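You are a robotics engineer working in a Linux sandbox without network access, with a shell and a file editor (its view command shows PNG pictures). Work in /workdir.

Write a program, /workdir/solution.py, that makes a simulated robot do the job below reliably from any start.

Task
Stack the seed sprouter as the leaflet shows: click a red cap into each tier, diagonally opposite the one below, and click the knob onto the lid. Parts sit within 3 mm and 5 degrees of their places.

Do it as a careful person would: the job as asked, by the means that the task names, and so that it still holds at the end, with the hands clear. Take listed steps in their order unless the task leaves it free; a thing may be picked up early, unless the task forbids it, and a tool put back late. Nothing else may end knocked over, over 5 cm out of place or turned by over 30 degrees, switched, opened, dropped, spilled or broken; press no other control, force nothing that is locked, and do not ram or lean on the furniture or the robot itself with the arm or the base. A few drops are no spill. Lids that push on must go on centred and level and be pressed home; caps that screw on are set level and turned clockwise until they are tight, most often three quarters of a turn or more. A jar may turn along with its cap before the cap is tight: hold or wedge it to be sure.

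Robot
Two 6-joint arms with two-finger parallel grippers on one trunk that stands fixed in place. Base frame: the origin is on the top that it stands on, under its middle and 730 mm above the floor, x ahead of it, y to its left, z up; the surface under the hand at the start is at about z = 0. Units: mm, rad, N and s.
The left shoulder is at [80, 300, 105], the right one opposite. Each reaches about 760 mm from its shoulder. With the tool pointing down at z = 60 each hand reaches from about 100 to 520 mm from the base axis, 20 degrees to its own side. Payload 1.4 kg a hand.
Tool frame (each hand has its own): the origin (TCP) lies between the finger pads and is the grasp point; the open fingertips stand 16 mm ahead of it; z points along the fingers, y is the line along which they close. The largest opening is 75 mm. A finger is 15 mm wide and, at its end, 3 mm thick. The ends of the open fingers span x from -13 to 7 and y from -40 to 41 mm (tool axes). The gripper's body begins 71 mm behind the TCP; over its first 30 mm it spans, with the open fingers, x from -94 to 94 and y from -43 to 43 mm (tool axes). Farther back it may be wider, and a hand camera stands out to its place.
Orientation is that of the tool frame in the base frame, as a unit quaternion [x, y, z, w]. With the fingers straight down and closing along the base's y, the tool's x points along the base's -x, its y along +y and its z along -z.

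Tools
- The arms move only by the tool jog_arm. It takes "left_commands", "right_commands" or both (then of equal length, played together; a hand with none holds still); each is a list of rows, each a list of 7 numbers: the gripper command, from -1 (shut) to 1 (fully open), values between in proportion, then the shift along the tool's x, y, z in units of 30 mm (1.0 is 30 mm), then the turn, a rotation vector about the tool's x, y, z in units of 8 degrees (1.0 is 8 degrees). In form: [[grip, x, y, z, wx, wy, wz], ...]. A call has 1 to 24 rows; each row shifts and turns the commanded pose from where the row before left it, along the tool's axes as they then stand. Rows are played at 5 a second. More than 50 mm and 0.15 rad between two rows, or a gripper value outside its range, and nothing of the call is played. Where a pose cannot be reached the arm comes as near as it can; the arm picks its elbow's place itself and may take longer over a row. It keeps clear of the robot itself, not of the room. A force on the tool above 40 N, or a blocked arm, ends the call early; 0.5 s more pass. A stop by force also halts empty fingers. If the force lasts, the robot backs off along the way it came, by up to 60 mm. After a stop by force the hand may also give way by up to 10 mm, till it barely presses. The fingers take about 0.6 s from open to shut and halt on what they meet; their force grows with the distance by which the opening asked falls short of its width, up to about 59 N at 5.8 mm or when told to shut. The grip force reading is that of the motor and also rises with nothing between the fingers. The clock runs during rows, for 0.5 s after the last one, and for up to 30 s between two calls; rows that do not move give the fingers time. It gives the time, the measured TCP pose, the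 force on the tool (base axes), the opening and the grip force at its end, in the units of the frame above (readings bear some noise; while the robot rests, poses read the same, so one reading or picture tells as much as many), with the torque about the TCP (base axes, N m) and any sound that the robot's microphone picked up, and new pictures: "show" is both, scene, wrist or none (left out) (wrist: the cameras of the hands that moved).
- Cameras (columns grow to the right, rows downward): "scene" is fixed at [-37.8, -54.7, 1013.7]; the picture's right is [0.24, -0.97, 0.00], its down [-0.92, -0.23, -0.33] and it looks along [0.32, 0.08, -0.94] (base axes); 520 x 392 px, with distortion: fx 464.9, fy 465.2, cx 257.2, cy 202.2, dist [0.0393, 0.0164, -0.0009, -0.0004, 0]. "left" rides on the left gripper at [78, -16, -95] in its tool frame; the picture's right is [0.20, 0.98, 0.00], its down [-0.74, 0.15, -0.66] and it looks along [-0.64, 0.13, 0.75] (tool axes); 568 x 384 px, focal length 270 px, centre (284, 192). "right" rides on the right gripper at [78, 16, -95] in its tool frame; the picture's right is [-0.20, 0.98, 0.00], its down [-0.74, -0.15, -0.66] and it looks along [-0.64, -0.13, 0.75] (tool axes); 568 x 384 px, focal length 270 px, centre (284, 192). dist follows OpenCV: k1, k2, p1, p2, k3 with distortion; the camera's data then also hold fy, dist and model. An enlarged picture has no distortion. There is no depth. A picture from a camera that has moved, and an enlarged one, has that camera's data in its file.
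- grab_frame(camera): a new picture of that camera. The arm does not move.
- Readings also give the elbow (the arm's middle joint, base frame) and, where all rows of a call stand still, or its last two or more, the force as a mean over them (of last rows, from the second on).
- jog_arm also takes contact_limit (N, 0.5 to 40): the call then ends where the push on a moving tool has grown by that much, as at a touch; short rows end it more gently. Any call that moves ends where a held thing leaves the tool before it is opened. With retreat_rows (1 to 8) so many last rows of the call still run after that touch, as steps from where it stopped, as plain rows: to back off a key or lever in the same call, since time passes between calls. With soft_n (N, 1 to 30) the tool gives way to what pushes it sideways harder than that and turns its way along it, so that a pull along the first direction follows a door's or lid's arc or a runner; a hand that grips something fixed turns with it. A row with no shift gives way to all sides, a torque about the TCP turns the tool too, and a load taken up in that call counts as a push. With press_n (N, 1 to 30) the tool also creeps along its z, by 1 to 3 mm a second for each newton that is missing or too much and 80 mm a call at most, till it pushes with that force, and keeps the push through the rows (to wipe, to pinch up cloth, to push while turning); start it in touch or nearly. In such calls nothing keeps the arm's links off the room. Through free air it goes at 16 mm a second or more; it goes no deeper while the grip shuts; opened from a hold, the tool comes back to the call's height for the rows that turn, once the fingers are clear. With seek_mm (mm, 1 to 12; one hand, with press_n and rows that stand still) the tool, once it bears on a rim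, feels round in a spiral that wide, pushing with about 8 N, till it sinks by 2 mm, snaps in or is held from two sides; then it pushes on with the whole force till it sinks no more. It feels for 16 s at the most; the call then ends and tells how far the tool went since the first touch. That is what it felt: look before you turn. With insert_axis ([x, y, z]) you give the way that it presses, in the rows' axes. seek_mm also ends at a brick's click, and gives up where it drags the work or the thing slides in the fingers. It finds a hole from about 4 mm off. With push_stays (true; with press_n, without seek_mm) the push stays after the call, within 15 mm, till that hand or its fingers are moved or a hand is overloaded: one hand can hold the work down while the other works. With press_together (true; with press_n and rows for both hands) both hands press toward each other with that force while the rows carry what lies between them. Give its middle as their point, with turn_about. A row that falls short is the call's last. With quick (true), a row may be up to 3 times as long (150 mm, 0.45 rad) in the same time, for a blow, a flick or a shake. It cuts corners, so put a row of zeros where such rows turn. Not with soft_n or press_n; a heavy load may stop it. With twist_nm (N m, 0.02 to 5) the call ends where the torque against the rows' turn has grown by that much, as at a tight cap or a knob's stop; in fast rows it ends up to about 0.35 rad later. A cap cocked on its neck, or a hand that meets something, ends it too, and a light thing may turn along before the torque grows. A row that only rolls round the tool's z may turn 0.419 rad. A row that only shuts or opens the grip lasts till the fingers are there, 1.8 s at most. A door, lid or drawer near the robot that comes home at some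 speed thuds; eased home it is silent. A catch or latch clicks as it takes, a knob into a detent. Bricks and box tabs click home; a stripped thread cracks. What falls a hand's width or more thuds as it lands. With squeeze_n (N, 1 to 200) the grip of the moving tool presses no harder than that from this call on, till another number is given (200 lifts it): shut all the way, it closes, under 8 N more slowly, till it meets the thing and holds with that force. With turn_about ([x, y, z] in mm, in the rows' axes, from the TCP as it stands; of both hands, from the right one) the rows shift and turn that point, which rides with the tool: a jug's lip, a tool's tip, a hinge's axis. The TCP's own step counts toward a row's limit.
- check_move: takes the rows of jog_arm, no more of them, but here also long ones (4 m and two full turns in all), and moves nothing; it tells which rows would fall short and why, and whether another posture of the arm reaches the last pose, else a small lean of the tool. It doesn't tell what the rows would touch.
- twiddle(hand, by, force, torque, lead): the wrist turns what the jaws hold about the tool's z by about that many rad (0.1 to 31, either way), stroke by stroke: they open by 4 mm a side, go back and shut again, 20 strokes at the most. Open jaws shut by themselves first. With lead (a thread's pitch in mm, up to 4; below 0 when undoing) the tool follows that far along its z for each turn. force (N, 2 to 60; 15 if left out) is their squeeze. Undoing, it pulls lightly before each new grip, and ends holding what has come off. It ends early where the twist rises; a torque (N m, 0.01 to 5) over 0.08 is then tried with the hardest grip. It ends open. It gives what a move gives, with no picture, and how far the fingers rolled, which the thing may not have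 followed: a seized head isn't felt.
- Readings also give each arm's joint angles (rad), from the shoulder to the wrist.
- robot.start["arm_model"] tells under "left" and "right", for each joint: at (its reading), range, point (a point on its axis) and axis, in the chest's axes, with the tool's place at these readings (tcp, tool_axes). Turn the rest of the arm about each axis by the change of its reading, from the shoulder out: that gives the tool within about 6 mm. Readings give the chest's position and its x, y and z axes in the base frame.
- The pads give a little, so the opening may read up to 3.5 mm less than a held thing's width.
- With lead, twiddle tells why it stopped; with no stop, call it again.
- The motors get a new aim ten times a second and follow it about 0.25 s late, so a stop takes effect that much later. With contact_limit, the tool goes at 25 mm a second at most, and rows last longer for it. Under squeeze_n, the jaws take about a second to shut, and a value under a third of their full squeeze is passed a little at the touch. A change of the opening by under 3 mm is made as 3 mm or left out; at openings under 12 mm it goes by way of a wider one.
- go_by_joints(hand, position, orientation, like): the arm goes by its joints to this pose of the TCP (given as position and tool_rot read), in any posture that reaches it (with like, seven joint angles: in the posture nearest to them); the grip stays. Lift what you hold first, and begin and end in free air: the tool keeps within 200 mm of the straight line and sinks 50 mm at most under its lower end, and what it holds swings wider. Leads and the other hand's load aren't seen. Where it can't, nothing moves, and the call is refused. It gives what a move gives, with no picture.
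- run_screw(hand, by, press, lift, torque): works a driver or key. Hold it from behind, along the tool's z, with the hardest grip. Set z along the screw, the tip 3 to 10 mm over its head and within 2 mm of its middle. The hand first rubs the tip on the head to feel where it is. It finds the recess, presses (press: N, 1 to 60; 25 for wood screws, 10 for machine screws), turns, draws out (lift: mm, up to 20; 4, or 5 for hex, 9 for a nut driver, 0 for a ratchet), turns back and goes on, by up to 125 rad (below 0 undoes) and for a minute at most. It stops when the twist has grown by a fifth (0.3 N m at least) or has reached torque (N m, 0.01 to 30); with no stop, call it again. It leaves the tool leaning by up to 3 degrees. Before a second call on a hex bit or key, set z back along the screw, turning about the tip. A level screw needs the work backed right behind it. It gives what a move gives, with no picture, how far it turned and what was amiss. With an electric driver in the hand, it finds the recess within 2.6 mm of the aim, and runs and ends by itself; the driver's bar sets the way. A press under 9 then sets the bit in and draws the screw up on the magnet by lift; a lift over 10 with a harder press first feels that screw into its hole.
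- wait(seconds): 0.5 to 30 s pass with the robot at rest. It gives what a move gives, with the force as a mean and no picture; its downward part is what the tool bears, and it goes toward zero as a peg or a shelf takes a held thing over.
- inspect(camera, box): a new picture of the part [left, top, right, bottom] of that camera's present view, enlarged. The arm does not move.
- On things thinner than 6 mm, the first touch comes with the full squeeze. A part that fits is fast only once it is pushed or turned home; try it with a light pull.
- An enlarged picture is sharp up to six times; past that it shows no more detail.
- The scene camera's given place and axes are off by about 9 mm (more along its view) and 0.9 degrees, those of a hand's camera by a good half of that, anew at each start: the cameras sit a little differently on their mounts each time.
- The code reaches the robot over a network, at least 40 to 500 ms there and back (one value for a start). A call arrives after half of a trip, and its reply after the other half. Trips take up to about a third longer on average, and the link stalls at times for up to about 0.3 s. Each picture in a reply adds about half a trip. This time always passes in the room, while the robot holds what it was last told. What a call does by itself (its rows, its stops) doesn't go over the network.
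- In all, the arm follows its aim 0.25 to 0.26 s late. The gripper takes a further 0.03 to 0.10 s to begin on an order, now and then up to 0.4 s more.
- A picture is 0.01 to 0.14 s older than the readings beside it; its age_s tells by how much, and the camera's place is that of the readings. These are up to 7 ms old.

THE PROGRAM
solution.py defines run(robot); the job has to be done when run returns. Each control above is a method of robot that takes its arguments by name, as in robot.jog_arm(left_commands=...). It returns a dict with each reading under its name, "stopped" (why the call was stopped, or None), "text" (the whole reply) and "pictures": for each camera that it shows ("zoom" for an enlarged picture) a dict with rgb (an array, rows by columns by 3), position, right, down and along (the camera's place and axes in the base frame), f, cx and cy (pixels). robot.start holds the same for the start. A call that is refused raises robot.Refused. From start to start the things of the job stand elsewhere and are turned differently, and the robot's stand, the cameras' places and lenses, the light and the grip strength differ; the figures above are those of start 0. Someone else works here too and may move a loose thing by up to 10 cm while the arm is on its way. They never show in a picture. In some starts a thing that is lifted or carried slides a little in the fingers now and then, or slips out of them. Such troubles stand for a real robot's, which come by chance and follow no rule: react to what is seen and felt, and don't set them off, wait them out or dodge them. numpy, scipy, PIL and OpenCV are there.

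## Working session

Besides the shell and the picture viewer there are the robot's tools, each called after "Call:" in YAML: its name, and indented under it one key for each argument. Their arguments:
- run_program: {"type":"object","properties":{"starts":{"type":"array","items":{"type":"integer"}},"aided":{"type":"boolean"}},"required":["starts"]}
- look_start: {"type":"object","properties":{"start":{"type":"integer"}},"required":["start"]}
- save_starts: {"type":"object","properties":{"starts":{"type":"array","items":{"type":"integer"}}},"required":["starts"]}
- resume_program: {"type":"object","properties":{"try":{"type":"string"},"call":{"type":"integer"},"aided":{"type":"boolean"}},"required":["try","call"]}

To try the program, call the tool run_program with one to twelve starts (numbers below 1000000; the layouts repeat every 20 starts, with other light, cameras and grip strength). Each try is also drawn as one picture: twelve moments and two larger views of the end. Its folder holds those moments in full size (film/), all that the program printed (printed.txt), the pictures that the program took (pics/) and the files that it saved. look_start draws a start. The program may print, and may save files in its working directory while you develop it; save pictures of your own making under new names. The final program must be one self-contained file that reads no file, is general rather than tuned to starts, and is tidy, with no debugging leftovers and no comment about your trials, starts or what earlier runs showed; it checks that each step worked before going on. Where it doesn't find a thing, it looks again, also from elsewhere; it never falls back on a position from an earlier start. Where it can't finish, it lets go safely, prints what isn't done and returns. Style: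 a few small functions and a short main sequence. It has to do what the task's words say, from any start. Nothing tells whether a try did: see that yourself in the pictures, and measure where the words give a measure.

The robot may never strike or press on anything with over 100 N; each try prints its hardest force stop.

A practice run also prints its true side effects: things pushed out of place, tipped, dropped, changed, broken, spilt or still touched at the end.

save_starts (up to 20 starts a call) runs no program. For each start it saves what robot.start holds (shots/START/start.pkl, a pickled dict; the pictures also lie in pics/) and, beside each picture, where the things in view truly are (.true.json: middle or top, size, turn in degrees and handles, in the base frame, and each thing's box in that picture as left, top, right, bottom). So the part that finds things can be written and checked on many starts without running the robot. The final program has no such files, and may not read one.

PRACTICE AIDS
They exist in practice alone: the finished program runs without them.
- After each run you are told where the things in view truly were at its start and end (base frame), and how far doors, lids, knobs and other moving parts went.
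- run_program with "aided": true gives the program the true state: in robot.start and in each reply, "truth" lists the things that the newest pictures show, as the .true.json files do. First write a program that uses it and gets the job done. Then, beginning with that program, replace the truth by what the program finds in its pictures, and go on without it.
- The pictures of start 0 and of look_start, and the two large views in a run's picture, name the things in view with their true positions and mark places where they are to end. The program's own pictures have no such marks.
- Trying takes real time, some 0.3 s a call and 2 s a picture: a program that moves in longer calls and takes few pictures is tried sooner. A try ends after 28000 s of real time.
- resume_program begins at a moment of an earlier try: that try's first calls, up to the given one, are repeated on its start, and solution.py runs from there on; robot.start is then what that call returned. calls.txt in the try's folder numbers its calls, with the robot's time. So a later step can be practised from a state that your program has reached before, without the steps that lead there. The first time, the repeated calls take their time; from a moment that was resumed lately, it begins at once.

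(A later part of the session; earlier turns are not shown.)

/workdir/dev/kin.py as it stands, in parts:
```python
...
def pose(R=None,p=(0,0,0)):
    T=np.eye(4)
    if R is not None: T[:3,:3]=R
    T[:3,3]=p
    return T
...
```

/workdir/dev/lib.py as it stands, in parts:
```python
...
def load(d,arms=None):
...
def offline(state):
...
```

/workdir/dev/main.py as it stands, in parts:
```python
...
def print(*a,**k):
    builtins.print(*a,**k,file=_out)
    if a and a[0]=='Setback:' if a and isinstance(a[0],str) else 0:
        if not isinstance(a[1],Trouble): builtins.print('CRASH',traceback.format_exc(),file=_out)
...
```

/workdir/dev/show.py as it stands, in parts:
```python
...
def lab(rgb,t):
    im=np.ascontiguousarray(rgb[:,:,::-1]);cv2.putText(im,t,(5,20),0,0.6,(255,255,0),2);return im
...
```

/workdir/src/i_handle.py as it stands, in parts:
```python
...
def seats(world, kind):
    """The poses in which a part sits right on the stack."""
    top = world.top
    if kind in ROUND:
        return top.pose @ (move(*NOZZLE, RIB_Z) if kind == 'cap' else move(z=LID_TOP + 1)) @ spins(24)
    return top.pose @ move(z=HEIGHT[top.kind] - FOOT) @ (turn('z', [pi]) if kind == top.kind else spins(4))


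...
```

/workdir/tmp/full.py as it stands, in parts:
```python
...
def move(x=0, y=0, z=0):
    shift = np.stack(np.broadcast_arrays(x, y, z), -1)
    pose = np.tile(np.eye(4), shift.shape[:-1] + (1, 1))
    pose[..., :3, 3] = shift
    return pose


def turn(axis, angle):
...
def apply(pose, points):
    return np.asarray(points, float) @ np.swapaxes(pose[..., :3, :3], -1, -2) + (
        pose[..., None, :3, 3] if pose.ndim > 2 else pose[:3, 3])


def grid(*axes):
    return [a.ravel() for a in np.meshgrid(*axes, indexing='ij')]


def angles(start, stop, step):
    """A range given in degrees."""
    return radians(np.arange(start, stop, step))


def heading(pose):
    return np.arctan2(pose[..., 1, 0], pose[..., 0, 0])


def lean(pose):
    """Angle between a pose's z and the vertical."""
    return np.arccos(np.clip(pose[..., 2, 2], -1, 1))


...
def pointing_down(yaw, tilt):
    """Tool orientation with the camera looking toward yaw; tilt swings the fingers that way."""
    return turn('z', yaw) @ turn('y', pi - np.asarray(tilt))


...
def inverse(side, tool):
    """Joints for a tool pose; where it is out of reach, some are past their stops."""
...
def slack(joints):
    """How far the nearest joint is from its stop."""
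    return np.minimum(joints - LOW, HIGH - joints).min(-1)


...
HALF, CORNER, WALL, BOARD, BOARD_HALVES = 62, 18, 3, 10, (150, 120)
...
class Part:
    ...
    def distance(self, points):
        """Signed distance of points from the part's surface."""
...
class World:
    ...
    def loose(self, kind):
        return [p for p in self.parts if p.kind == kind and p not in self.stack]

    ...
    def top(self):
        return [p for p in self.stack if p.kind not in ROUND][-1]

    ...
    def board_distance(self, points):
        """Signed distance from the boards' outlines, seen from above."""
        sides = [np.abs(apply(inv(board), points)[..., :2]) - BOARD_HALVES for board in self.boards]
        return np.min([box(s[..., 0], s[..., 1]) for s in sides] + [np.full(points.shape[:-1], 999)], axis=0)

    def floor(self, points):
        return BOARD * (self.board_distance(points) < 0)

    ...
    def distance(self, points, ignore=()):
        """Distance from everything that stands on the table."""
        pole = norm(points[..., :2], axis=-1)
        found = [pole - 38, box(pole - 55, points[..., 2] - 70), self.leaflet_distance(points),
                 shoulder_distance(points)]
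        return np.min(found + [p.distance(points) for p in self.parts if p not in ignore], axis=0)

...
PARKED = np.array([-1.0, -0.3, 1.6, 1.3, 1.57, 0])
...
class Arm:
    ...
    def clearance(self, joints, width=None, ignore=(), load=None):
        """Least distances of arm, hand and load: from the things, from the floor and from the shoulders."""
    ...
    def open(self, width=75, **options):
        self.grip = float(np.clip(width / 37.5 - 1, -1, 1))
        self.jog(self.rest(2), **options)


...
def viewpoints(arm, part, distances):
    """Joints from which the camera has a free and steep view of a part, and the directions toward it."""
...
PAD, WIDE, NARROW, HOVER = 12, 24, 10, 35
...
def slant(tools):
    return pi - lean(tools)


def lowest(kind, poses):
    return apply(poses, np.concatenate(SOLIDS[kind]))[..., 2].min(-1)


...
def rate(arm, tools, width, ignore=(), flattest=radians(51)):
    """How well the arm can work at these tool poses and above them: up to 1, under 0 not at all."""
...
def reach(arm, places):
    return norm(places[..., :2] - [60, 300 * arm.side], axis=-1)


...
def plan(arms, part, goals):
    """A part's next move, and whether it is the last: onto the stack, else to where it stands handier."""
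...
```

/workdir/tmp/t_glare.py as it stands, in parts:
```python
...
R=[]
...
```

View /workdir/runs/049_start129/film.png

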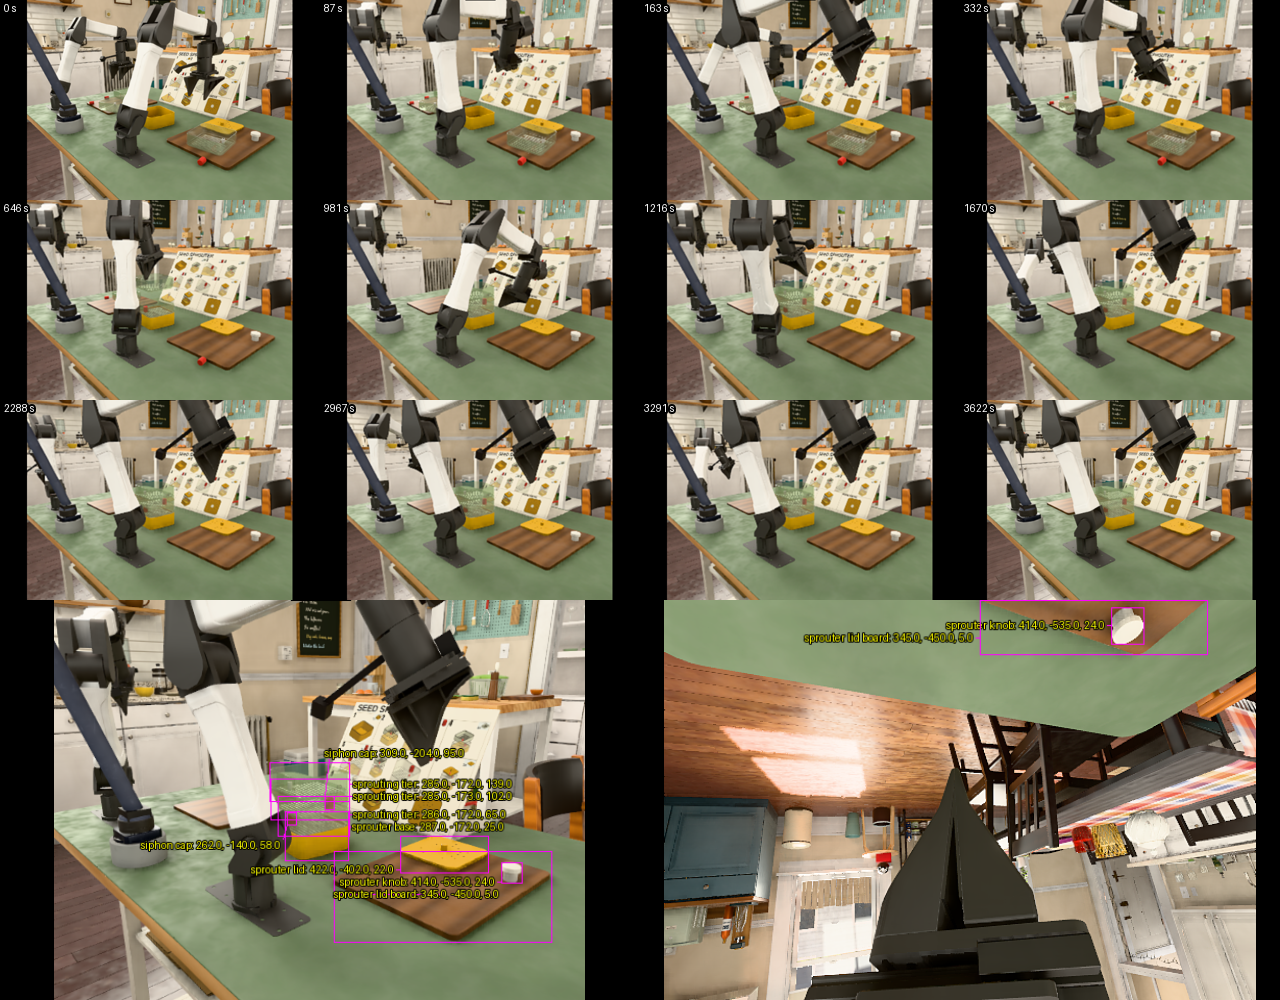

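```bash
cd /workdir; cat > dev/e19.py <<'P'
exec(open('/workdir/dev/lib.py').read())
L,_,V=load('runs/049_start129');ims=[]
for i in list(range(103,116))+[166,167]:
    v=V[i];ims.append(lab(cv2.resize(np.ascontiguousarray(v.raw[:,:,::-1]),(375,254)),'%d %s %s'%(i,v.tag,v.arm.name)))
while len(ims)%4: ims.append(ims[0]*0)
cv2.imwrite('tmp/a.png',np.vstack([np.hstack(ims[i:i+4]) for i in range(0,len(ims),4)]))
P
cat dev/show.py; python dev/e19.py; sed -n '/^def blobs/,/^def gather/p' src/e_survey.py
```

```text
import pickle,sys,cv2,numpy as np
def montage(ims,cols=3,out='tmp/a.png',scale=1.0):
    H=max(i.shape[0] for i in ims);W=max(i.shape[1] for i in ims)
    ims=[np.pad(i,((0,H-i.shape[0]),(0,W-i.shape[1]),(0,0))) for i in ims]
    while len(ims)%cols: ims.append(np.zeros_like(ims[0]))
    m=np.vstack([np.hstack(ims[i:i+cols]) for i in range(0,len(ims),cols)])
    if scale!=1: m=cv2.resize(m,None,fx=scale,fy=scale,interpolation=cv2.INTER_AREA)
    cv2.imwrite(out,m)
def lab(rgb,t):
    im=np.ascontiguousarray(rgb[:,:,::-1]);cv2.putText(im,t,(5,20),0,0.6,(255,255,0),2);return im
if __name__=='__main__':
    log=pickle.load(open(sys.argv[1]+'/log.pkl','rb'))
    want=sys.argv[2].split(',') if len(sys.argv)>2 else None
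    ims=[lab(p['rgb'],t) for t,r in log for c,p in r['pictures'].items() if (want is None and t!='start') or (want and t in want)]
    montage(ims,int(sys.argv[3]) if len(sys.argv)>3 else 3)
def blobs(view, name, smallest, largest, z):
    """Patches of a colour whose size in mm fits: their places at level z, and their masks."""
    mask = cv2.morphologyEx((view.colour(name) & ~view.hand()).astype(np.uint8), cv2.MORPH_OPEN, np.ones((3, 3)))
    count, labels, stats, centres = cv2.connectedComponentsWithStats(mask)
    places = view.ground(centres + 0.5, z)
    depth = apply(inv(view.camera), places)[:, 2]
    slant = (view.camera[2, 3] - z) / np.maximum(depth, 1)
    size = np.sqrt(stats[:, cv2.CC_STAT_AREA] * np.minimum(1 / np.abs(slant), 1)) * depth / view.f
    extent = stats[:, 2:4].min(1) * depth / view.f
    return [(places[i], labels == i) for i in range(1, count)
            if smallest < size[i] < largest and extent[i] < 1.6 * largest and on_table(places[i])]


def on_table(place):
    return -40 < place[0] < 660 and abs(place[1]) < 760


def standing(view, pose, level):
    """Whether a fitted pose is one of a big part that stands at about this level."""
    pose = view.camera @ pose
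    return on_table(pose[:3, 3]) and abs(pose[2, 3] - level) < 40 and lean(pose) < radians(20)


def find_tiers(view, level=BOARD):
    """Poses of the tiers in a picture, from the stripes that their ribs make."""
    image, half, step = view.brightness(), 360, 1.5
    plane = move(*view.ground(np.array([FRAME[0] / 2, FRAME[1] / 3]), level + RIB_Z))
    flat = view.rectify(image, inv(view.camera) @ plane, half, step)
    down, right = np.gradient(np.nan_to_num(blur(flat, 0.8) - blur(flat, 2)))
    slope = (right + 1j * down) ** 2 / (right ** 2 + down ** 2 + 2)
    stripes = blur(slope.real, 16) + 1j * blur(slope.imag, 16)
    strength, found = np.abs(stripes), []
    for row, column in np.argwhere((strength > 0.2) & (strength == ndimage.maximum_filter(strength, 61))):
        yaw = (np.angle(stripes[row, column]) + pi) / 2
        guess = plane @ move(column * step - half, row * step - half, -RIB_Z) @ turn('z', yaw)
        if on_table(guess[:3, 3]):
            pose, share = fit_tier(view, align_ribs(view, image, inv(view.camera) @ guess), image)
            if share > 0.55 and standing(view, pose, level):
                found.append(('tier', pose, share))
    return found


def find_yellow(view, level=BOARD):
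    """Poses of the base and the lid in a picture."""
    found = []
    for place, mask in blobs(view, 'base', 85, 185, level + 15):
        (x, y), _, angle = cv2.minAreaRect(np.float32(view.ground(np.c_[columns, rows] + 0.5, level + 18)[:, :2]))
        guess = inv(view.camera) @ move(x, y) @ turn('z', radians(angle))
        for kind, start in (('lid', guess @ move(z=level)), ('base', guess)):
            pose, share = fit_outline(view, start, kind, 14)
            if share > 0.65:
                found += [(kind, pose, share)] * bool(standing(view, pose, level))
                break
    return found


def fingertips(view):
    """Rays to the tips of the open fingers, which are dull and dark."""
    rgb = blur(view.rgb, 1)
    value, chroma = rgb.max(-1), np.ptp(rgb, axis=-1)
    level = np.median(value[view.hand()]) + 35
    labels = cv2.connectedComponents(cv2.morphologyEx(
        ((value < level) & (chroma < 25)).astype(np.uint8), cv2.MORPH_OPEN, np.ones((3, 3))))[1]
    rays = []
    for half in np.split(np.arange(FRAME[0]), 2):
        low = np.bincount(labels[-40:, half].ravel(), minlength=2)[1:].argmax() + 1
        rows, columns = np.nonzero(labels[:, half] == low) if (labels[:, half] == low).any() else ([0], [0])
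        top = np.less(rows, np.min(rows) + 5)
        rays.append((np.array([half[columns][top].mean() + 0.5, np.min(rows)]) - view.centre) / view.f)
    return np.array(rays)


# ---------------------------------------------------------------- calibration

TIP_WIDTH = 60
TIPS = np.array([[6.5, -TIP_WIDTH / 2 - 1, 15.5], [6.5, TIP_WIDTH / 2 + 1, 15.5]])


def calibrate(arms, sights, flat):
    """Fit joint offsets, camera mounts and the parts' poses to (view, pose, part) sightings.

    Parts in flat are known to rest level on the table or a board."""
    parts = list(dict.fromkeys(part for _, _, part in sights))
    starts = np.array([part.pose for part in parts])
    which = [parts.index(part) for _, _, part in sights]
    owner = np.array([arms.index(view.arm) for view, _, _ in sights])
    reads = np.array([view.read for view, _, _ in sights])
    seen = np.array([like(pose, inv(view.camera) @ part.pose, part.kind) for view, pose, part in sights])
    doubt = np.array([(0.3 + (pose[2, 3] / 300) ** 2 * FOCAL / view.f) for view, pose, _ in sights])[:, None]
    level = np.array([[part in flat] for part in parts])
    floors = np.where((starts[:, 2, 3] > BOARD / 2) & [part.kind != 'base' for part in parts], BOARD, 0)
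    spread = np.r_[radians([1.5] * 5 + [3]), [6] * 3, radians([0.5] * 3), 1.5, 1.5]

    def misses(x):
        steps = x[28:].reshape(-1, 6) * np.repeat([1, 0.01], 3)
        poses = starts @ np.array([twist(step) for step in steps])
        found, cameras = [x[:28]], np.zeros_like(seen)
        for i, arm in enumerate(arms):
            errors = x[14 * i:14 * i + 14] * spread
            arm.offset, arm.mount = errors[:6], arm.told_mount @ twist(errors[6:12])
            cameras[owner == i] = move(*errors[12:]) @ forward(arm.side, reads[owner == i] + arm.offset) @ arm.mount
            tips = apply(inv(arm.mount), TIPS)
            found.append((tips[:, :2] - arm.tips * tips[:, 2:]).ravel() / 0.15)
        for part, pose in zip(parts, poses):
            part.pose = pose
        error = inv(poses[which]) @ cameras @ seen
        found.append((np.c_[error[:, :3, 3], 130 * error[:, [2, 0, 1], [1, 2, 0]]] / doubt).ravel())
        found.append((np.c_[poses[:, 2, 3] - floors, 130 * poses[:, :2, 2]] * level / 0.2).ravel())
        return np.concatenate(found)

    x = np.concatenate([np.r_[arm.offset, untwist(inv(arm.told_mount) @ arm.mount), 0, 0] / spread for arm in arms])
    x = np.r_[x, np.zeros(6 * len(parts))]
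    for scale in (100, 10, 4, 2, 2, 2):
        miss = misses(x)
        slope = np.array([misses(x + step) - miss for step in 1e-4 * np.eye(len(x))]) / 1e-4
        weighted = slope / np.where(np.arange(len(miss)) < 28, 1, 1 + (miss / scale) ** 2)
        x -= np.linalg.solve(weighted @ slope.T, weighted @ miss)
    misses(x)


# ---------------------------------------------------------------- mapping

CELL = 3
MAP = np.stack(np.meshgrid(np.arange(-120, 720, CELL), np.arange(-780, 600, CELL), [0.], indexing='ij'), -1)[:, :, 0]


def map_colours(world, views):
    """The pictures' votes on which spots are table, board and paper."""
    votes = np.zeros((3,) + MAP.shape[:2], np.float32)
    for view in views:
        camera = view.camera
        hidden = view.hand() | view.cover([apply(inv(camera) @ part.pose, piece * [1.05, 1.05, 1])
                                           for part in world.parts for piece in SOLIDS[part.kind]])
        weight = (200 / norm(MAP - camera[:3, 3], axis=-1)) ** 4
        for i, (name, z) in enumerate((('table', 0), ('board', BOARD), ('paper', 0))):
            mask = (view.colour(name) & ~hidden).astype(np.float32)
            votes[i] += weight * np.nan_to_num(view.sample(mask, view.pixels(apply(inv(camera), MAP + [0, 0, z]))))
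    return votes / (votes.sum(0) + 1e-3)


def find_boards(table, wood):
    """Poses of the two boards: rectangles of wood with green table all round."""
    found, centre = [], np.array(table.shape[::-1]) / 2
    inner, outer = (tuple(((2 * np.array(BOARD_HALVES[::-1]) + rim) // CELL | 1).tolist()) for rim in (0, 40))
    for angle in np.arange(-45, 135, 1.5):
        turned = cv2.getRotationMatrix2D(centre, angle, 1) + [[0, 0, 300 - centre[0]], [0, 0, 300 - centre[1]]]
        brown, green = (cv2.warpAffine(image, turned, (600, 600)) for image in (wood, table))
        score = (cv2.boxFilter(brown - 2 * green, -1, inner, normalize=False)
                 + cv2.boxFilter(green - brown, -1, outer, normalize=False) * 3
                 - cv2.boxFilter(green - brown, -1, inner, normalize=False) * 3)
        score = cv2.warpAffine(score, turned, table.shape[::-1], flags=cv2.WARP_INVERSE_MAP | cv2.INTER_LINEAR)
        found.append((score, angle))
    scores, boards = np.array([score for score, _ in found]), []
    for _ in range(2):
        i, row, column = np.unravel_index(scores.argmax(), scores.shape)
        boards.append(move(*MAP[row, column]) @ turn('z', -radians(found[i][1])))
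        scores[:, norm(MAP - MAP[row, column], axis=-1) < 240] = -1
    return boards


def find_leaflet(paper):
    """Foot line and ends of the leaflet: the wide white patch that hides the far table."""
    x, y, _ = np.moveaxis(MAP, -1, 0)
    white = cv2.morphologyEx(((paper > 0.75) & (x > 300)).astype(np.uint8), cv2.MORPH_OPEN, np.ones((5, 5)))
    _, labels, stats, _ = cv2.connectedComponentsWithStats(white)
    if len(stats) < 2 or stats[1:, cv2.CC_STAT_WIDTH].max() * CELL < 300:
        return None
    sheet = labels == 1 + stats[1:, cv2.CC_STAT_WIDTH].argmax()
    foot = x[sheet].min()
    front = y[sheet & (x < foot + 25)]
    unseen = max(LEAFLET_WIDTH - np.ptp(front), 0) + 3
    return foot - 3, front.min() - unseen, front.max() + unseen


def map_table(world, views):
    table, wood, paper = map_colours(world, views)
    world.boards, world.leaflet, world.table = find_boards(table, wood), find_leaflet(paper) or world.leaflet, 0


def on_colour(view, mask):
    """Whether a patch has table, board or lid most of the way round it."""
    near, far = (cv2.dilate(mask.astype(np.uint8), np.ones((n, n))) for n in (5, 11))
    return (view.colour('table') | view.colour('board') | view.colour('lid'))[far > near].mean() > 0.55


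def spot_small(view, kind):
    """Places of what looks like a cap or the knob in a picture."""
    if kind == 'cap':
        return [place for place, _ in blobs(view, 'cap', 11, 34, BOARD + 7)]
    return [place for place, mask in blobs(view, 'paper', 17, 40, BOARD + 7) if on_colour(view, mask)]


def find_small(world, views, kind):
    """Places of caps or of the knob on which the pictures agree, the surest first."""
    seen = [(place, view) for view in views for place in spot_small(view, kind)
            if world.distance(place, world.parts) > 0]
    found = []
    while seen:
        places = np.array([place for place, _ in seen])
        weights = np.array([(300 / norm(place - view.camera[:3, 3])) ** 4 for place, view in seen])
        near = norm(places[:, None] - places, axis=-1) < 17
        group = near[(near @ weights).argmax()]
        found.append((group.sum(), np.average(places[group], 0, weights[group])))
        seen = [s for s, taken in zip(seen, group) if not taken]
    return sorted(found, key=lambda f: -f[0])


def gather(world, views):
```

View /workdir/tmp/a.png

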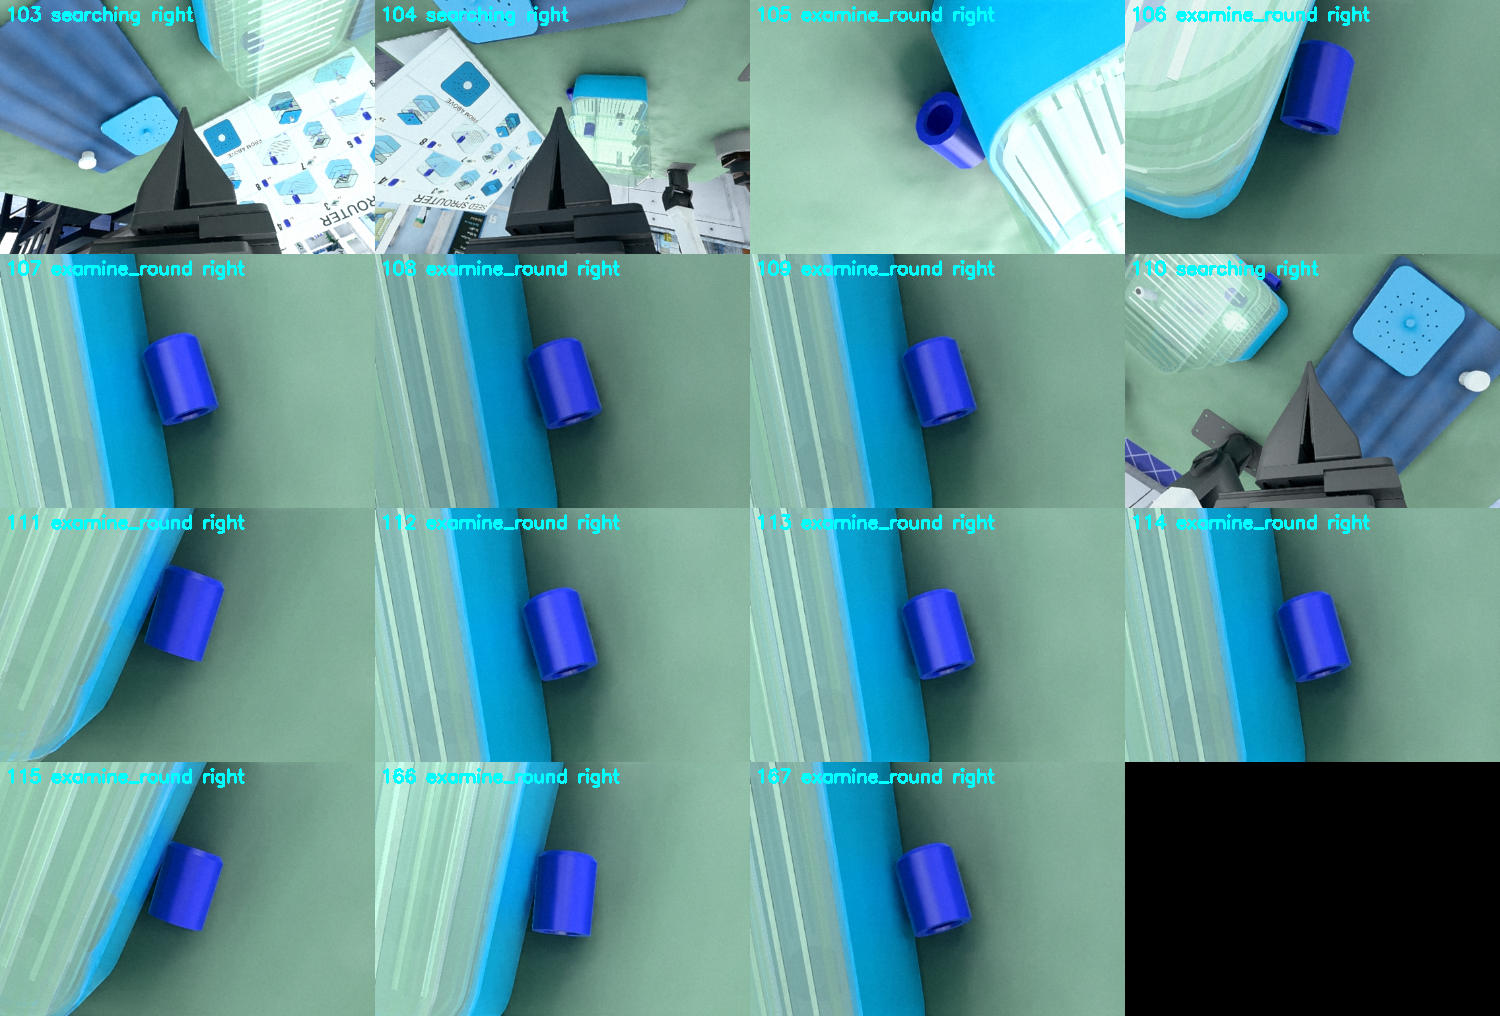

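```bash
cd /workdir; cat > dev/e20.py <<'P'
exec(open('/workdir/dev/lib.py').read())
import time
def show(m,last): return 'none' if m.arm is None else '%s %.2f %s lean %.0f%s'%(m.arm.name,m.score,'last' if last else '',np.degrees(lean(m.target)),' rough' if m.rough else '')
def lying(p,yaw): return move(*p)@turn('z',yaw)@turn('y',pi/2)@move(z=-11)
def prep(f):
    world,arms=offline(f);world.setbacks=0;world.failed_grips=[];world.time=0
    for a in arms: a.read=PARKED.copy();a.width=0;a.held=None
    return world,arms
if __name__=='__main__':
    world,arms=prep('runs/049_start129/end.pkl');cap=world.loose('cap')[0]
    for yaw in(-89,91):
        cap.pose=lying([372.7,-188.1,9.3],radians(yaw));print(yaw,world.distance(cap.middle,[cap]),show(*plan(arms,cap,seats(world,'cap'))))
    rng=np.random.default_rng(1);t0=time.time()
    fs=sorted(glob.glob('runs/049_*/s[135].pkl'));rng.shuffle(fs)
    for f in fs:
        if time.time()-t0>480: break
        world,arms=prep(f);cap=world.loose('cap')[0];base=world.stack[0].pose;out=[]
        for k in range(4):
            B=base@turn('z',k*pi/2);p=apply(B,[HALF+9.5,rng.uniform(-45,45),9]);cap.pose=lying(p,heading(B)+rng.choice([-1,1])*pi/2)
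            v=any(len(viewpoints(a,cap,(150,180,220))[0]) for a in arms)
            out.append('%4d %s%s'%(np.degrees(heading(B)),'' if v else 'NOVIEW ',show(*plan(arms,cap,seats(world,'cap')))))
        print(f[9:],' | '.join(out),flush=True)
P
python dev/e20.py
```

```text
-89 9.705520962286016 right -1.52  lean 90 rough
91 9.705520962286016 right -1.55  lean 90 rough
start122/s1.pkl   60 left 0.25  lean 90 rough |  150 right -0.37  lean 90 rough | -119 left -0.94  lean 90 rough |  -29 right -0.84  lean 90 rough
start118/s1.pkl   53 right -0.10  lean 90 rough |  143 right -1.09  lean 90 rough | -126 right -1.02  lean 90 rough |  -36 right -0.95  lean 90 rough
start123/s1.pkl   36 right -0.43  lean 90 rough |  126 right 0.15  lean 90 rough | -143 none |  -53 right -0.10  lean 90 rough
start122/s3.pkl   60 left -0.75  lean 90 rough |  150 right -1.01  lean 90 rough | -119 left -1.12  lean 90 rough |  -29 right -0.91  lean 90 rough
start133/s5.pkl   38 left -0.93  lean 90 rough |  128 right -0.81  lean 90 rough | -141 none |  -51 right -1.09  lean 90 rough
start121/s1.pkl   83 right -0.92  lean 90 rough |  173 right -0.68  lean 90 rough |  -96 right -0.60  lean 90 rough |   -6 right -0.69  lean 90 rough
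start130/s1.pkl   15 right -1.07  lean 90 rough |  105 right -1.07  lean 90 rough | -164 none |  -74 none
start125/s5.pkl   15 left -1.15  lean 90 rough |  105 none | -164 left -0.92  lean 90 rough |  -74 right -0.91  lean 90 rough
start125/s1.pkl   14 left -1.06  lean 90 rough |  104 right -0.43  lean 90 rough | -165 left -1.09  lean 90 rough |  -75 left -0.54  lean 90 rough
start129/s5.pkl   81 right -1.12  lean 90 rough |  171 none |  -98 right -1.10  lean 90 rough |   -8 none
start125/s3.pkl   14 left -0.81  lean 90 rough |  104 right -0.77  lean 90 rough | -165 left -0.78  lean 90 rough |  -75 right -0.72  lean 90 rough
start118/s3.pkl   53 right -1.03  lean 90 rough |  143 right -1.10  lean 90 rough | -126 right -1.03  lean 90 rough |  -36 right -0.19  lean 90 rough
start123/s5.pkl   35 none |  125 right -0.58  lean 90 rough | -144 none |  -54 right -1.14  lean 90 rough
start131/s1.pkl   49 left -0.81  lean 90 rough |  139 right -0.72  lean 90 rough | -130 right -1.15  lean 90 rough |  -40 right -0.85  lean 90 rough
start129/s3.pkl   81 right -0.70  lean 90 rough |  171 left -1.08  lean 90 rough |  -98 right -0.89  lean 90 rough |   -8 right -0.50  lean 90 rough
start126/s5.pkl   20 none |  110 right -0.98  lean 90 rough | -159 none |  -69 none
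start132/s3.pkl   56 left -1.02  lean 90 rough |  146 right -1.05  lean 90 rough | -123 left -1.06  lean 90 rough |  -33 right -1.01  lean 90 rough
start131/s5.pkl   49 right -1.18  lean 90 rough |  139 right -0.64  lean 90 rough | -130 none |  -40 right -1.19  lean 90 rough
start130/s5.pkl   15 right -1.13  lean 90 rough |  105 right -0.61  lean 90 rough | -164 none |  -74 right -1.15  lean 90 rough
start133/s1.pkl   39 left -0.27  lean 90 rough |  129 right -0.81  lean 90 rough | -140 left -0.19  lean 90 rough |  -50 right -0.85  lean 90 rough
start132/s1.pkl   56 left -0.50  lean 90 rough |  146 right -1.01  lean 90 rough | -123 left -0.99  lean 90 rough |  -33 left -0.81  lean 90 rough
start124/s5.pkl   37 none |  127 right -1.07  lean 90 rough | -142 none |  -52 right -1.06  lean 90 rough
start129/s1.pkl   81 right -1.01  lean 90 rough |  171 right -0.69  lean 90 rough |  -98 right -0.80  lean 90 rough |   -8 right -0.81  lean 90 rough
start133/s3.pkl   40 left -0.27  lean 90 rough |  130 right -0.83  lean 90 rough | -139 left -1.04  lean 90 rough |  -49 right -0.83  lean 90 rough
start130/s3.pkl   15 right -0.42  lean 90 rough |  105 right -0.87  lean 90 rough | -164 none |  -74 none
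start118/s5.pkl   54 right -1.12  lean 90 rough |  144 right -1.13  lean 90 rough | -125 right -1.15  lean 90 rough |  -35 none
start131/s3.pkl   49 right -0.96  lean 90 rough |  139 right -0.81  lean 90 rough | -130 none |  -40 right -1.36  lean 90 rough
start124/s1.pkl   37 right -1.00  lean 90 rough |  127 right -0.13  lean 90 rough | -142 none |  -52 right -1.00  lean 90 rough
start123/s3.pkl   37 right -1.01  lean 90 rough |  127 right -1.00  lean 90 rough | -142 none |  -52 right -1.00  lean 90 rough
start126/s3.pkl   20 right -1.02  lean 90 rough |  110 right -0.72  lean 90 rough | -159 left -1.07  lean 90 rough |  -69 right -0.90  lean 90 rough
start121/s3.pkl   82 right -1.09  lean 90 rough |  172 right -0.77  lean 90 rough |  -97 right -1.00  lean 90 rough |   -7 right -0.97  lean 90 rough
start121/s5.pkl   83 none |  173 right -0.51  lean 90 rough |  -96 right -1.15  lean 90 rough |   -6 none
start122/s5.pkl   61 left -1.02  lean 90 rough |  151 right -0.74  lean 90 rough | -118 none |  -28 right -1.05  lean 90 rough
start132/s5.pkl   56 left -0.26  lean 90 rough |  146 right -0.80  lean 90 rough | -123 left -1.49  lean 100 rough |  -33 right -1.04  lean 90 rough
start126/s1.pkl   20 right -0.85  lean 90 rough |  110 right -0.16  lean 90 rough | -159 left -0.86  lean 90 rough |  -69 right -0.85  lean 90 rough
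start124/s3.pkl   37 left -0.17  lean 90 rough |  127 right -0.20  lean 90 rough | -142 none |  -52 right -0.68  lean 90 rough
```

```bash
cd /workdir; cat > dev/e21.py <<'P'
__name__='x';exec(open('/workdir/dev/e20.py').read())
def variant(tilts,sways,step):
    def rough_grips(part, depth):
        yaw, tilt, sway = grid(angles(0, 360, step), angles(*tilts), angles(*sways))
        return inv(part.pose) @ move(*part.middle) @ pointing_down(yaw, tilt) @ turn('x', sway) @ move(z=depth - PAD)
    return rough_grips
V={'old':variant((-30,31,10),(-24,25,8),10),'tilt':variant((-48,49,12),(-24,25,8),10),'both':variant((-48,49,12),(-40,41,10),10)}
def best(world,arms,cap,depth):
    c=rough_grips(cap,depth);raised=move(z=max(world.floor(cap.middle)-lowest('cap',cap.pose),0))
    return max(rate(a,raised@cap.pose@c,1.2*22+NARROW,[cap]).max() for a in arms if reach(a,cap.middle)<680)
rng=np.random.default_rng(1);t0=time.time();R={'wall':[],'in':[],'corner':[]}
fs=sorted(glob.glob('runs/049_*/s[35].pkl'));rng.shuffle(fs)
for f in fs:
    if time.time()-t0>500: break
    world,arms=prep(f);cap=world.loose('cap')[0];base=world.stack[0].pose
    for k in range(4):
      for where in R:
        B=(base if where=='wall' else world.top.pose)@turn('z',k*pi/2)
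        if where=='wall': p=apply(B,[HALF+9.5,rng.uniform(-45,45),9])
        elif where=='in': p=apply(B,[HALF-3-9.5,rng.uniform(-30,30),13])
        else: p=apply(B,[HALF-3-9.5,40,13])
        cap.pose=lying(p,heading(B)+rng.choice([-1,1])*pi/2);row=[]
        for n,rough_grips in V.items(): row+=[best(world,arms,cap,2),best(world,arms,cap,-2)]
        R[where].append(row)
for w,r in R.items(): r=np.array(r);print(w,len(r),'>0',(r>0).mean(0),'>0.3',(r>0.3).mean(0),'>-0.4',(r>-0.4).mean(0))
P
python dev/e21.py
```

```text
wall 96 >0 [0.77 0.89 0.75 0.85 0.73 0.86] >0.3 [0.16 0.75 0.11 0.44 0.09 0.47] >-0.4 [1. 1. 1. 1. 1. 1.]
in 96 >0 [0.99 1.   1.   1.   1.   1.  ] >0.3 [0.97 1.   0.99 1.   0.97 1.  ] >-0.4 [1. 1. 1. 1. 1. 1.]
corner 96 >0 [1. 1. 1. 1. 1. 1.] >0.3 [0.99 1.   0.97 1.   0.97 0.99] >-0.4 [1. 1. 1. 1. 1. 1.]
```

```bash
cd /workdir; cat > dev/e22.py <<'P'
__name__='x';exec(open('/workdir/dev/e20.py').read())
def rate2(arm, tools, width, ignore, graze):
    joints = inverse(arm.side, np.stack([tools, move(z=HOVER) @ tools]))
    score = np.minimum((slack(joints - arm.offset).min(0) - 0.03) / 0.15, 1) - 2 * (slant(tools) > radians(51))
    good = score > 0
    things, floor, shoulders = arm.clearance(joints[:, good], width, ignore)
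    return [np.min([score[good], (things.min(0)+g) / 7, floor[0] / 3 + 0.5, (shoulders.min(0) / 45) ** 2], axis=0).max(initial=-9) for g in graze]
def best(world,arms,cap,depth):
    c=rough_grips(cap,depth);raised=move(z=max(world.floor(cap.middle)-lowest('cap',cap.pose),0))
    return np.max([rate2(a,raised@cap.pose@c,1.2*22+NARROW,[cap],(0,2,4,8)) for a in arms if reach(a,cap.middle)<680],0)
rng=np.random.default_rng(1);t0=time.time();R=[]
fs=sorted(glob.glob('runs/049_*/s[135].pkl'));rng.shuffle(fs)
for f in fs:
    world,arms=prep(f);cap=world.loose('cap')[0];base=world.stack[0].pose
    for k in range(4):
        B=base@turn('z',k*pi/2);p=apply(B,[HALF+9.5,rng.uniform(-45,45),9])
        cap.pose=lying(p,heading(B)+rng.choice([-1,1])*pi/2)
        R.append([best(world,arms,cap,2),best(world,arms,cap,-2)])
        if R[-1][1][0]<=0: print(f[9:],p,'%.0f'%np.degrees(heading(B)),R[-1][1],'board %.0f'%world.board_distance(p))
print((np.array(R)>0).mean(0))
P
python dev/e22.py
```

```text
start133/s5.pkl [ 241.18 -149.73   11.67] -141 [-0.39 -0.1   0.06  0.62] board 165
start130/s1.pkl [ 206.7  -338.28    8.15] -165 [-0.21  0.07  0.35  0.5 ] board 58
start123/s5.pkl [ 388.01 -195.3     7.61] 36 [-0.06  0.09  0.16  0.66] board 176
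start126/s5.pkl [ 404.26 -109.79    9.74] 20 [-0.32 -0.04  0.25  0.61] board 162
start126/s5.pkl [ 363.71 -226.39    9.74] -70 [-0.04  0.16  0.33  0.9 ] board 46
start131/s5.pkl [ 212.07 -214.52    7.7 ] -130 [-0.34 -0.06  0.23  0.67] board 163
start130/s5.pkl [ 211.26 -351.3     7.45] -164 [-0.04  0.02  0.06  0.56] board 45
start124/s5.pkl [ 201.95 -184.31    9.23] -142 [-0.51 -0.22  0.02  0.22] board 137
start130/s3.pkl [ 210.8  -347.43    8.01] -164 [-0.2   0.08  0.18  0.64] board 49
start130/s3.pkl [ 280.48 -378.09    8.01] -74 [-0.59 -0.3  -0.01  0.56] board 18
start131/s3.pkl [ 208.21 -209.51    7.95] -130 [-0.09 -0.06  0.22  0.57] board 168
start124/s1.pkl [ 234.21 -219.87    7.24] -143 [-0.35 -0.07  0.22  0.68] board 98
start123/s3.pkl [ 243.53 -243.34    8.08] -143 [-0.    0.2   0.22  0.69] board 132
start122/s5.pkl [ 225.47 -100.37   11.18] -119 [-0.44 -0.15  0.13  0.64] board 95
start124/s3.pkl [ 222.96 -208.32    5.46] -143 [-0.45 -0.17  0.03  0.55] board 111
[[0.82 0.88 0.97 1.  ]
 [0.9  0.94 0.99 1.  ]]
```

```bash
cd /workdir; grep -v REFUSED runs/049_start125/out.txt | grep -B12 -A22 'does not go into' | cut -c1-230; echo; grep -c REFUSED runs/049_start125/out.txt; echo ------; grep -B12 -A30 'does not go into' runs/049_start132/out.txt | cut -c1-230
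```

```text
  [444] rub True [-3.  -1.7 -4.2] ([307.0, -56.0, 105.0], 155.0, 0, [94.0, 116.0]) ([273.0, -36.0, 102.0], -76.0, 0, [80.0, 124.0])
    snap at 23 F [-0.7  0.8 18.6] moved [-2.6 -0.2 -3.9] slack 0.17
state s4.pkl at call 459
===== tier 5
PLAN tier left 0.86 last  w 27 from [266.3 252.8  32.2] to [271.3 -38.8 118.5] tilts 20 20
  [465 #89] confirm tier share 0.93 [-2.4  1.6  0.2 -0.9 -0.6 -0.7] w 27.1
  [469 #90] confirm tier share 1.02 [ 0.4  2.4 -0.2  0.4  0.3  0.3] w 27.1
  [484 #91] check_hold tier share 0.96 [-0.1 -0.8 -0.1  0.1 -0.1 -0.1] w 2.7
  [487 #92] check_hold tier share 0.93 [-0.3 -0.   0.2  0.2  0.  -0.1] w 2.7
  [502] lower tier rest 7.4 [ 1.2 -3. ] ([272.0, -42.0, 146.0], 104.0, 1, [122.0, 170.0])
  [503 #93] check_hold tier share 0.94 [ 0.1 -0.1 -0.1  0.   0.   0. ] w 2.7
  [549] rub False [-5.1  1.7  0.5] ([274.0, -43.0, 146.0], 104.0, 2, [121.0, 171.0]) ([271.0, -36.0, 102.0], -74.0, 0, [80.0, 124.0])
Setback: the tier does not go into its seat
  [580] lower tier rest 0.4 [ 0.3 -0.7] ([413.0, 65.0, 23.0], 44.0, 1, [0.0, 47.0])
  [588 #94] look tier share 1.02 [ 1.1  0.3 -0.3  0.6  0.6  0.1] w 0.0
  [588 #94] examine tier True [411.8  64.5  22.7] lean 0 yaw 44 ([413.0, 65.0, 22.0], 44.0, 0, [0.0, 44.0])
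  [592 #95] look tier share 0.94 [-2.4  0.3 -0.5 -0.3  0.7  1.8] w 0.0
  [592 #95] examine tier True [266.5 -37.  103.2] lean 0 yaw -75 ([271.0, -36.0, 102.0], -74.0, 0, [80.0, 124.0])
PLAN tier right 0.41 last  w 27 from [411.8  64.5  22.7] to [266.5 -37.  118.2] tilts 10 10
  [595 #96] confirm tier share 0.91 [ 0.7 -1.5 -0.4 -0.3  0.3 -0.1] w 27.1
  [599 #97] confirm tier share 0.92 [-1.4 -3.7  1.1  0.5 -0.6 -0.2] w 27.1
  [616 #98] check_hold tier share 0.98 [-0.2 -0.1 -0.3 -0.   0.4 -0.3] w 2.7
  [618 #99] check_hold tier share 0.94 [-0.8 -0.3 -5.4 -0.3  0.2  0.1] w 2.5
  [632] lower tier rest 0.8 [0.1 0.3] ([271.0, -36.0, 102.0], -74.0, 0, [80.0, 124.0])
  [638 #100] leave tier share 0.90 [-0.5  0.3 -0.7  0.1 -0.5  0.1] w 14.7
state s5.pkl at call 638
===== cap 6
PLAN cap right -0.44 lean 5  w 42 from [ 147.2 -350.1    9.9] to [ 260.  -460.     0.8] tilts -39 47
  [642 #101] confirm cap share 1.00 [ 0.3 -1.3  1.1  0.1 -0.9 -1. ] w 41.6
  [687] lower cap rest 0.5 [ 1.4 -0.4] ([268.0, -458.0, 12.0], 61.0, 6, [0.0, 24.0])
  [696 #103] examine cap True [ 260.2 -460.2   12.3] lean 1 yaw -5 ([269.0, -457.0, 11.0], 61.0, 0, [0.0, 22.0])
PLAN cap right 0.73 last  w 42 from [ 260.2 -460.2   12.3] to [232.4 -18.5 122.6] tilts 15 16
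  [700 #104] confirm cap share 0.97 [ 2.9 -1.  -0.4 -0.4 -0.8 -0. ] w 41.6
  [call 713 jog_arm says: stopped in row 5 (right hand): the held thing left the tool; the commanded pose is now the measured one ]
Setback: the right arm stopped on its way: stopped in row 5 (right hand): the held thing left the tool; the commanded pose is now the measured one

12
------
    snap at 14 F [-1.2  1.5 10.2] moved [-1.2 -0.6 -5.7] slack 0.49
state s2.pkl at call 333
===== tier 3
PLAN tier left 0.97 last  w 27 from [388.9 370.9  31.2] to [230.5 -19.4  82.3] tilts 5 5
PLAN tier left 0.97 last  w 27 from [215.6 261.2  32.5] to [230.5 -19.4  82.3] tilts 5 5
  [336 #78] confirm tier share 0.91 [ 2.4 -0.1  0.3 -0.5  0.6  0.2] w 25.8
  [340 #79] confirm tier share 0.86 [-5.9  1.7  0.1  0.   0.4  0.3] w 25.8
  [350 #80] check_hold tier share 0.93 [-0.5 -0.9 -0.9  0.1  0.3 -0. ] w 2.7
  [353 #81] check_hold tier share 0.92 [-0.   0.1 -0.1 -0.1  0.  -0. ] w 2.7
  [365] lower tier rest 6.0 [ 1.8 -0.7] ([249.0, -29.0, 109.0], -126.0, 0, [87.0, 131.0])
  [366 #82] check_hold tier share 0.90 [-0.2 -0.3  0.5  0.  -0.5 -0.1] w 2.7
  [412] rub False [-5.9  3.  -0.1] ([248.0, -30.0, 108.0], -126.0, 0, [86.0, 130.0]) ([246.0, -29.0, 65.0], 53.0, 0, [43.0, 87.0])
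Setback: the tier does not go into its seat
  [438] lower tier rest 0.4 [ 0.7 -0.7] ([401.0, 63.0, 22.0], -126.0, 0, [0.0, 44.0])
  [446 #83] look tier share 0.95 [ 0.2 -1.2  2.5 -0.1 -0.4 -0.1] w 0.0
  [446 #83] examine tier True [381.1  78.2  25. ] lean 1 yaw -123 ([400.0, 63.0, 22.0], -126.0, 0, [0.0, 44.0])
  [450 #84] look tier share 0.97 [ 0.3  4.9 -0.6  0.7 -0.4 -0.5] w 0.0
  [450 #84] examine tier True [233.1 -14.5  67. ] lean 0 yaw 57 ([246.0, -29.0, 65.0], 53.0, 0, [43.0, 87.0])
PLAN tier left 0.96 last  w 27 from [381.1  78.2  25. ] to [233.1 -14.5  82. ] tilts 6 5
PLAN tier left 1.00 last  w 27 from [215.6 261.2  32.5] to [233.1 -14.5  82. ] tilts -0 0
  [455 #85] confirm tier share 0.87 [-0.6 -8.6  0.4 -0.5  0.8 -0.3] w 27.1
  [458 #86] confirm tier share 1.00 [-0.4  1.6 -2.5  0.1 -0.3  0.3] w 27.1
  [469 #87] check_hold tier share 0.27 0.95 [ -1.7   0.9 -20.   -2.3   0.1   0.1] w 2.3
Setback: the tier hangs loose in the fingers
  [498] lower tier rest 0.4 [ 1.6 -0.9] ([402.0, 61.0, 22.0], -126.0, 0, [0.0, 45.0])
  [506 #88] look tier share 1.00 [ 1.9  0.2  1.  -0.2 -0.3  0.1] w 0.0
  [506 #88] examine tier True [383.9  79.3  24. ] lean 1 yaw -122 ([402.0, 61.0, 22.0], -126.0, 0, [0.0, 44.0])
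PLAN tier right 0.86 last  w 27 from [383.9  79.3  24. ] to [232.5 -23.1  82.4] tilts 15 15
PLAN tier left 0.81 last  w 27 from [215.6 261.2  32.5] to [232.5 -23.1  82.4] tilts 9 10
  [512 #89] confirm tier share 0.95 [ 2.2  8.  -0.1  0.7 -0.5  0.1] w 27.1
  [515 #90] confirm tier share 1.02 [ 2.8  2.   1.6 -1.1  1.1 -0.5] w 27.1
  [530 #91] check_hold tier share 0.93 [0.4 0.6 0.2 0.1 0.2 0.3] w 2.7
  [532 #92] check_hold tier share 0.94 [-0.   0.1 -0.  -0.1 -0.   0. ] w 2.7
  [546] lower tier rest 1.1 [0.1 0.2] ([246.0, -28.0, 65.0], 53.0, 0, [43.0, 87.0])
  [552 #93] leave tier share 1.02 [-0.3  0.2 -1.  -0.8  0.2  0. ] w 14.7
state s3.pkl at call 552
===== cap 4
PLAN cap right 0.22 lean 90  w 42 from [ 150.5 -323.6   10.1] to [ 305. -355.   19.] tilts -23 -22
PLAN cap left 0.99 lean 90  w 42 from [395.5 257.5  19.4] to [395. 260.  19.] tilts 1 2
  [557 #94] confirm cap share 0.94 [ 2.6 -3.7  0.5  0.7  0.9  0.1] w 42.2
  [577] lower cap rest -0.2 [-0.  -0.6] ([429.0, 252.0, 19.0], -23.0, 93, [8.0, 31.0])
  [586 #96] examine cap True [397.  270.4  20.5] lean 90 yaw -100 ([429.0, 252.0, 19.0], -13.0, 90, [8.0, 30.0])
PLAN cap right 0.22 lean 90  w 42 from [ 150.5 -323.6   10.1] to [ 305. -355.   19.] tilts -23 -22
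```

```bash
cd /workdir; grep -B6 -A12 'tier has moved' runs/049_start123/out.txt | cut -c1-200; echo ...; sed -n '/call 387/,/state s4/p' runs/049_start123/out.txt | cut -c1-200 | head -50
```

```text
state s2.pkl at call 319
===== tier 3
PLAN tier right 0.93 last  w 27 from [310.7  83.4  30.6] to [ 327.2 -230.2   78.8] tilts 10 10
PLAN tier right 0.44 last  w 27 from [470.5 155.2  29.8] to [ 327.2 -230.2   78.8] tilts 35 35
  [322 #80] confirm tier share 0.95 [ 0.4 -0.4 -0.8  0.9  0.2  0.5] w 25.8
  [325 #81] confirm tier share 0.91 [-7.1 11.9  1.3 -0.3  0.2  0.3] w 25.8
Setback: the tier has moved
PLAN tier right 0.90 last  w 27 from [303.7  95.2  31.9] to [ 327.6 -230.6   78. ] tilts 14 15
PLAN tier right 0.68 last  w 27 from [470.5 155.2  29.8] to [ 327.6 -230.6   78. ] tilts 40 40
  [331 #82] confirm tier share 0.91 [-0.7 -3.9  1.   0.8  0.1 -0.4] w 25.8
  [334 #83] confirm tier share 0.91 [ 1.5 -2.6  1.5 -0.4  0.   0. ] w 25.8
  [350 #84] check_hold tier share 0.98 [ 1.5 -0.4 -2.1  0.2 -0.2 -0.4] w 2.7
  [353 #85] check_hold tier share 0.68 0.66 0.48 0.70 0.00 0.00 [-0.2 -0.3 -0.4 -0.1 -0.2 -0.2] w 2.7
  [364] lower tier rest 0.7 [0.1 0.8] ([321.0, -240.0, 65.0], 36.0, 0, [43.0, 87.0])
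  [370 #86] leave tier share 0.82 [-0.7 -0.4 -0.7 -1.  -0.4  0.1] w 14.8
state s3.pkl at call 370
===== cap 4
PLAN cap left 0.08 lean 19  w 42 from [156.7 193.   11.5] to [230.  110.   12.9] tilts 21 -45
PLAN cap left -0.61 lean 90 rough w 50.4 from [362.9 -20.9   9.5] to [365. -55.   9.] tilts 30 30
...
  [call 387 jog_arm says: stopped in row 6 (left hand): the held thing left the tool; the commanded pose is now the measured one ]
Setback: the left arm stopped on its way: stopped in row 6 (left hand): the held thing left the tool; the commanded pose is now the measured one
  [395 #89] examine cap True [285.1  95.   20.1] lean 85 yaw 38 ([282.0, 94.0, 19.0], -59.0, 90, [6.0, 32.0])
PLAN cap left 0.45 lean 19  w 42 from [285.1  95.   20.1] to [245.   95.   12.9] tilts 21 -45
PLAN cap left -0.61 lean 90 rough w 50.4 from [362.9 -20.9   9.5] to [365. -55.   9.] tilts 30 30
  [398 #90] confirm cap share 1.00 [-2.6  0.8  0.5  4.8  2.8  0.8] w 42.2
  [427] lower cap rest 0.8 [ 0.8 -1.3] ([249.0, 97.0, 23.0], -46.0, 20, [9.0, 38.0])
  [437 #92] examine cap True [247.2  95.6  22.9] lean 1 yaw 46 ([243.0, 97.0, 21.0], -45.0, 0, [10.0, 32.0])
PLAN cap right 0.86 last  w 42 from [247.2  95.6  22.9] to [ 320.9 -273.1   84.1] tilts -12 -12
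PLAN cap left -0.61 lean 90 rough w 50.4 from [362.9 -20.9   9.5] to [365. -55.   9.] tilts 30 30
  [443 #93] confirm cap share 1.00 [-8.4  9.4  1.1 -1.1 -1.2 -0.1] w 41.8
Setback: the cap has moved
PLAN cap right 0.86 last  w 42 from [238.9 104.8  24.1] to [ 320.9 -273.1   84.1] tilts 2 4
PLAN none cap [362.9 -20.9   9.5]
  [449 #94] confirm cap share 0.99 [ 1.4 -2.6 -0.9 -0.  -1.1  0. ] w 41.8
  [466 #95] check_hold cap share 1.00 [ 0.9 -0.1 -0.7  0.1 -0.3 -0.1] w 17.1
  [467 #96] confirm tier share 0.78 [ 1.4  0.8 -0.8 -0.2 -0.2 -0.3] w 17.1
  [479] lower cap rest 13.6 [-0.7 -0.6] ([312.0, -280.0, 110.0], 36.0, 1, [99.0, 121.0])
  [519] rub True [ 2.3 -2.6 -5.6] ([311.0, -279.0, 104.0], 36.0, 1, [93.0, 116.0]) ([318.0, -240.0, 102.0], -145.0, 0, [80.0, 124.0])
    snap at 14 F [-0.4 -0.5 11.6] moved [ 0.2 -0.3 -1.7] slack 0.34
state s4.pkl at call 531
```

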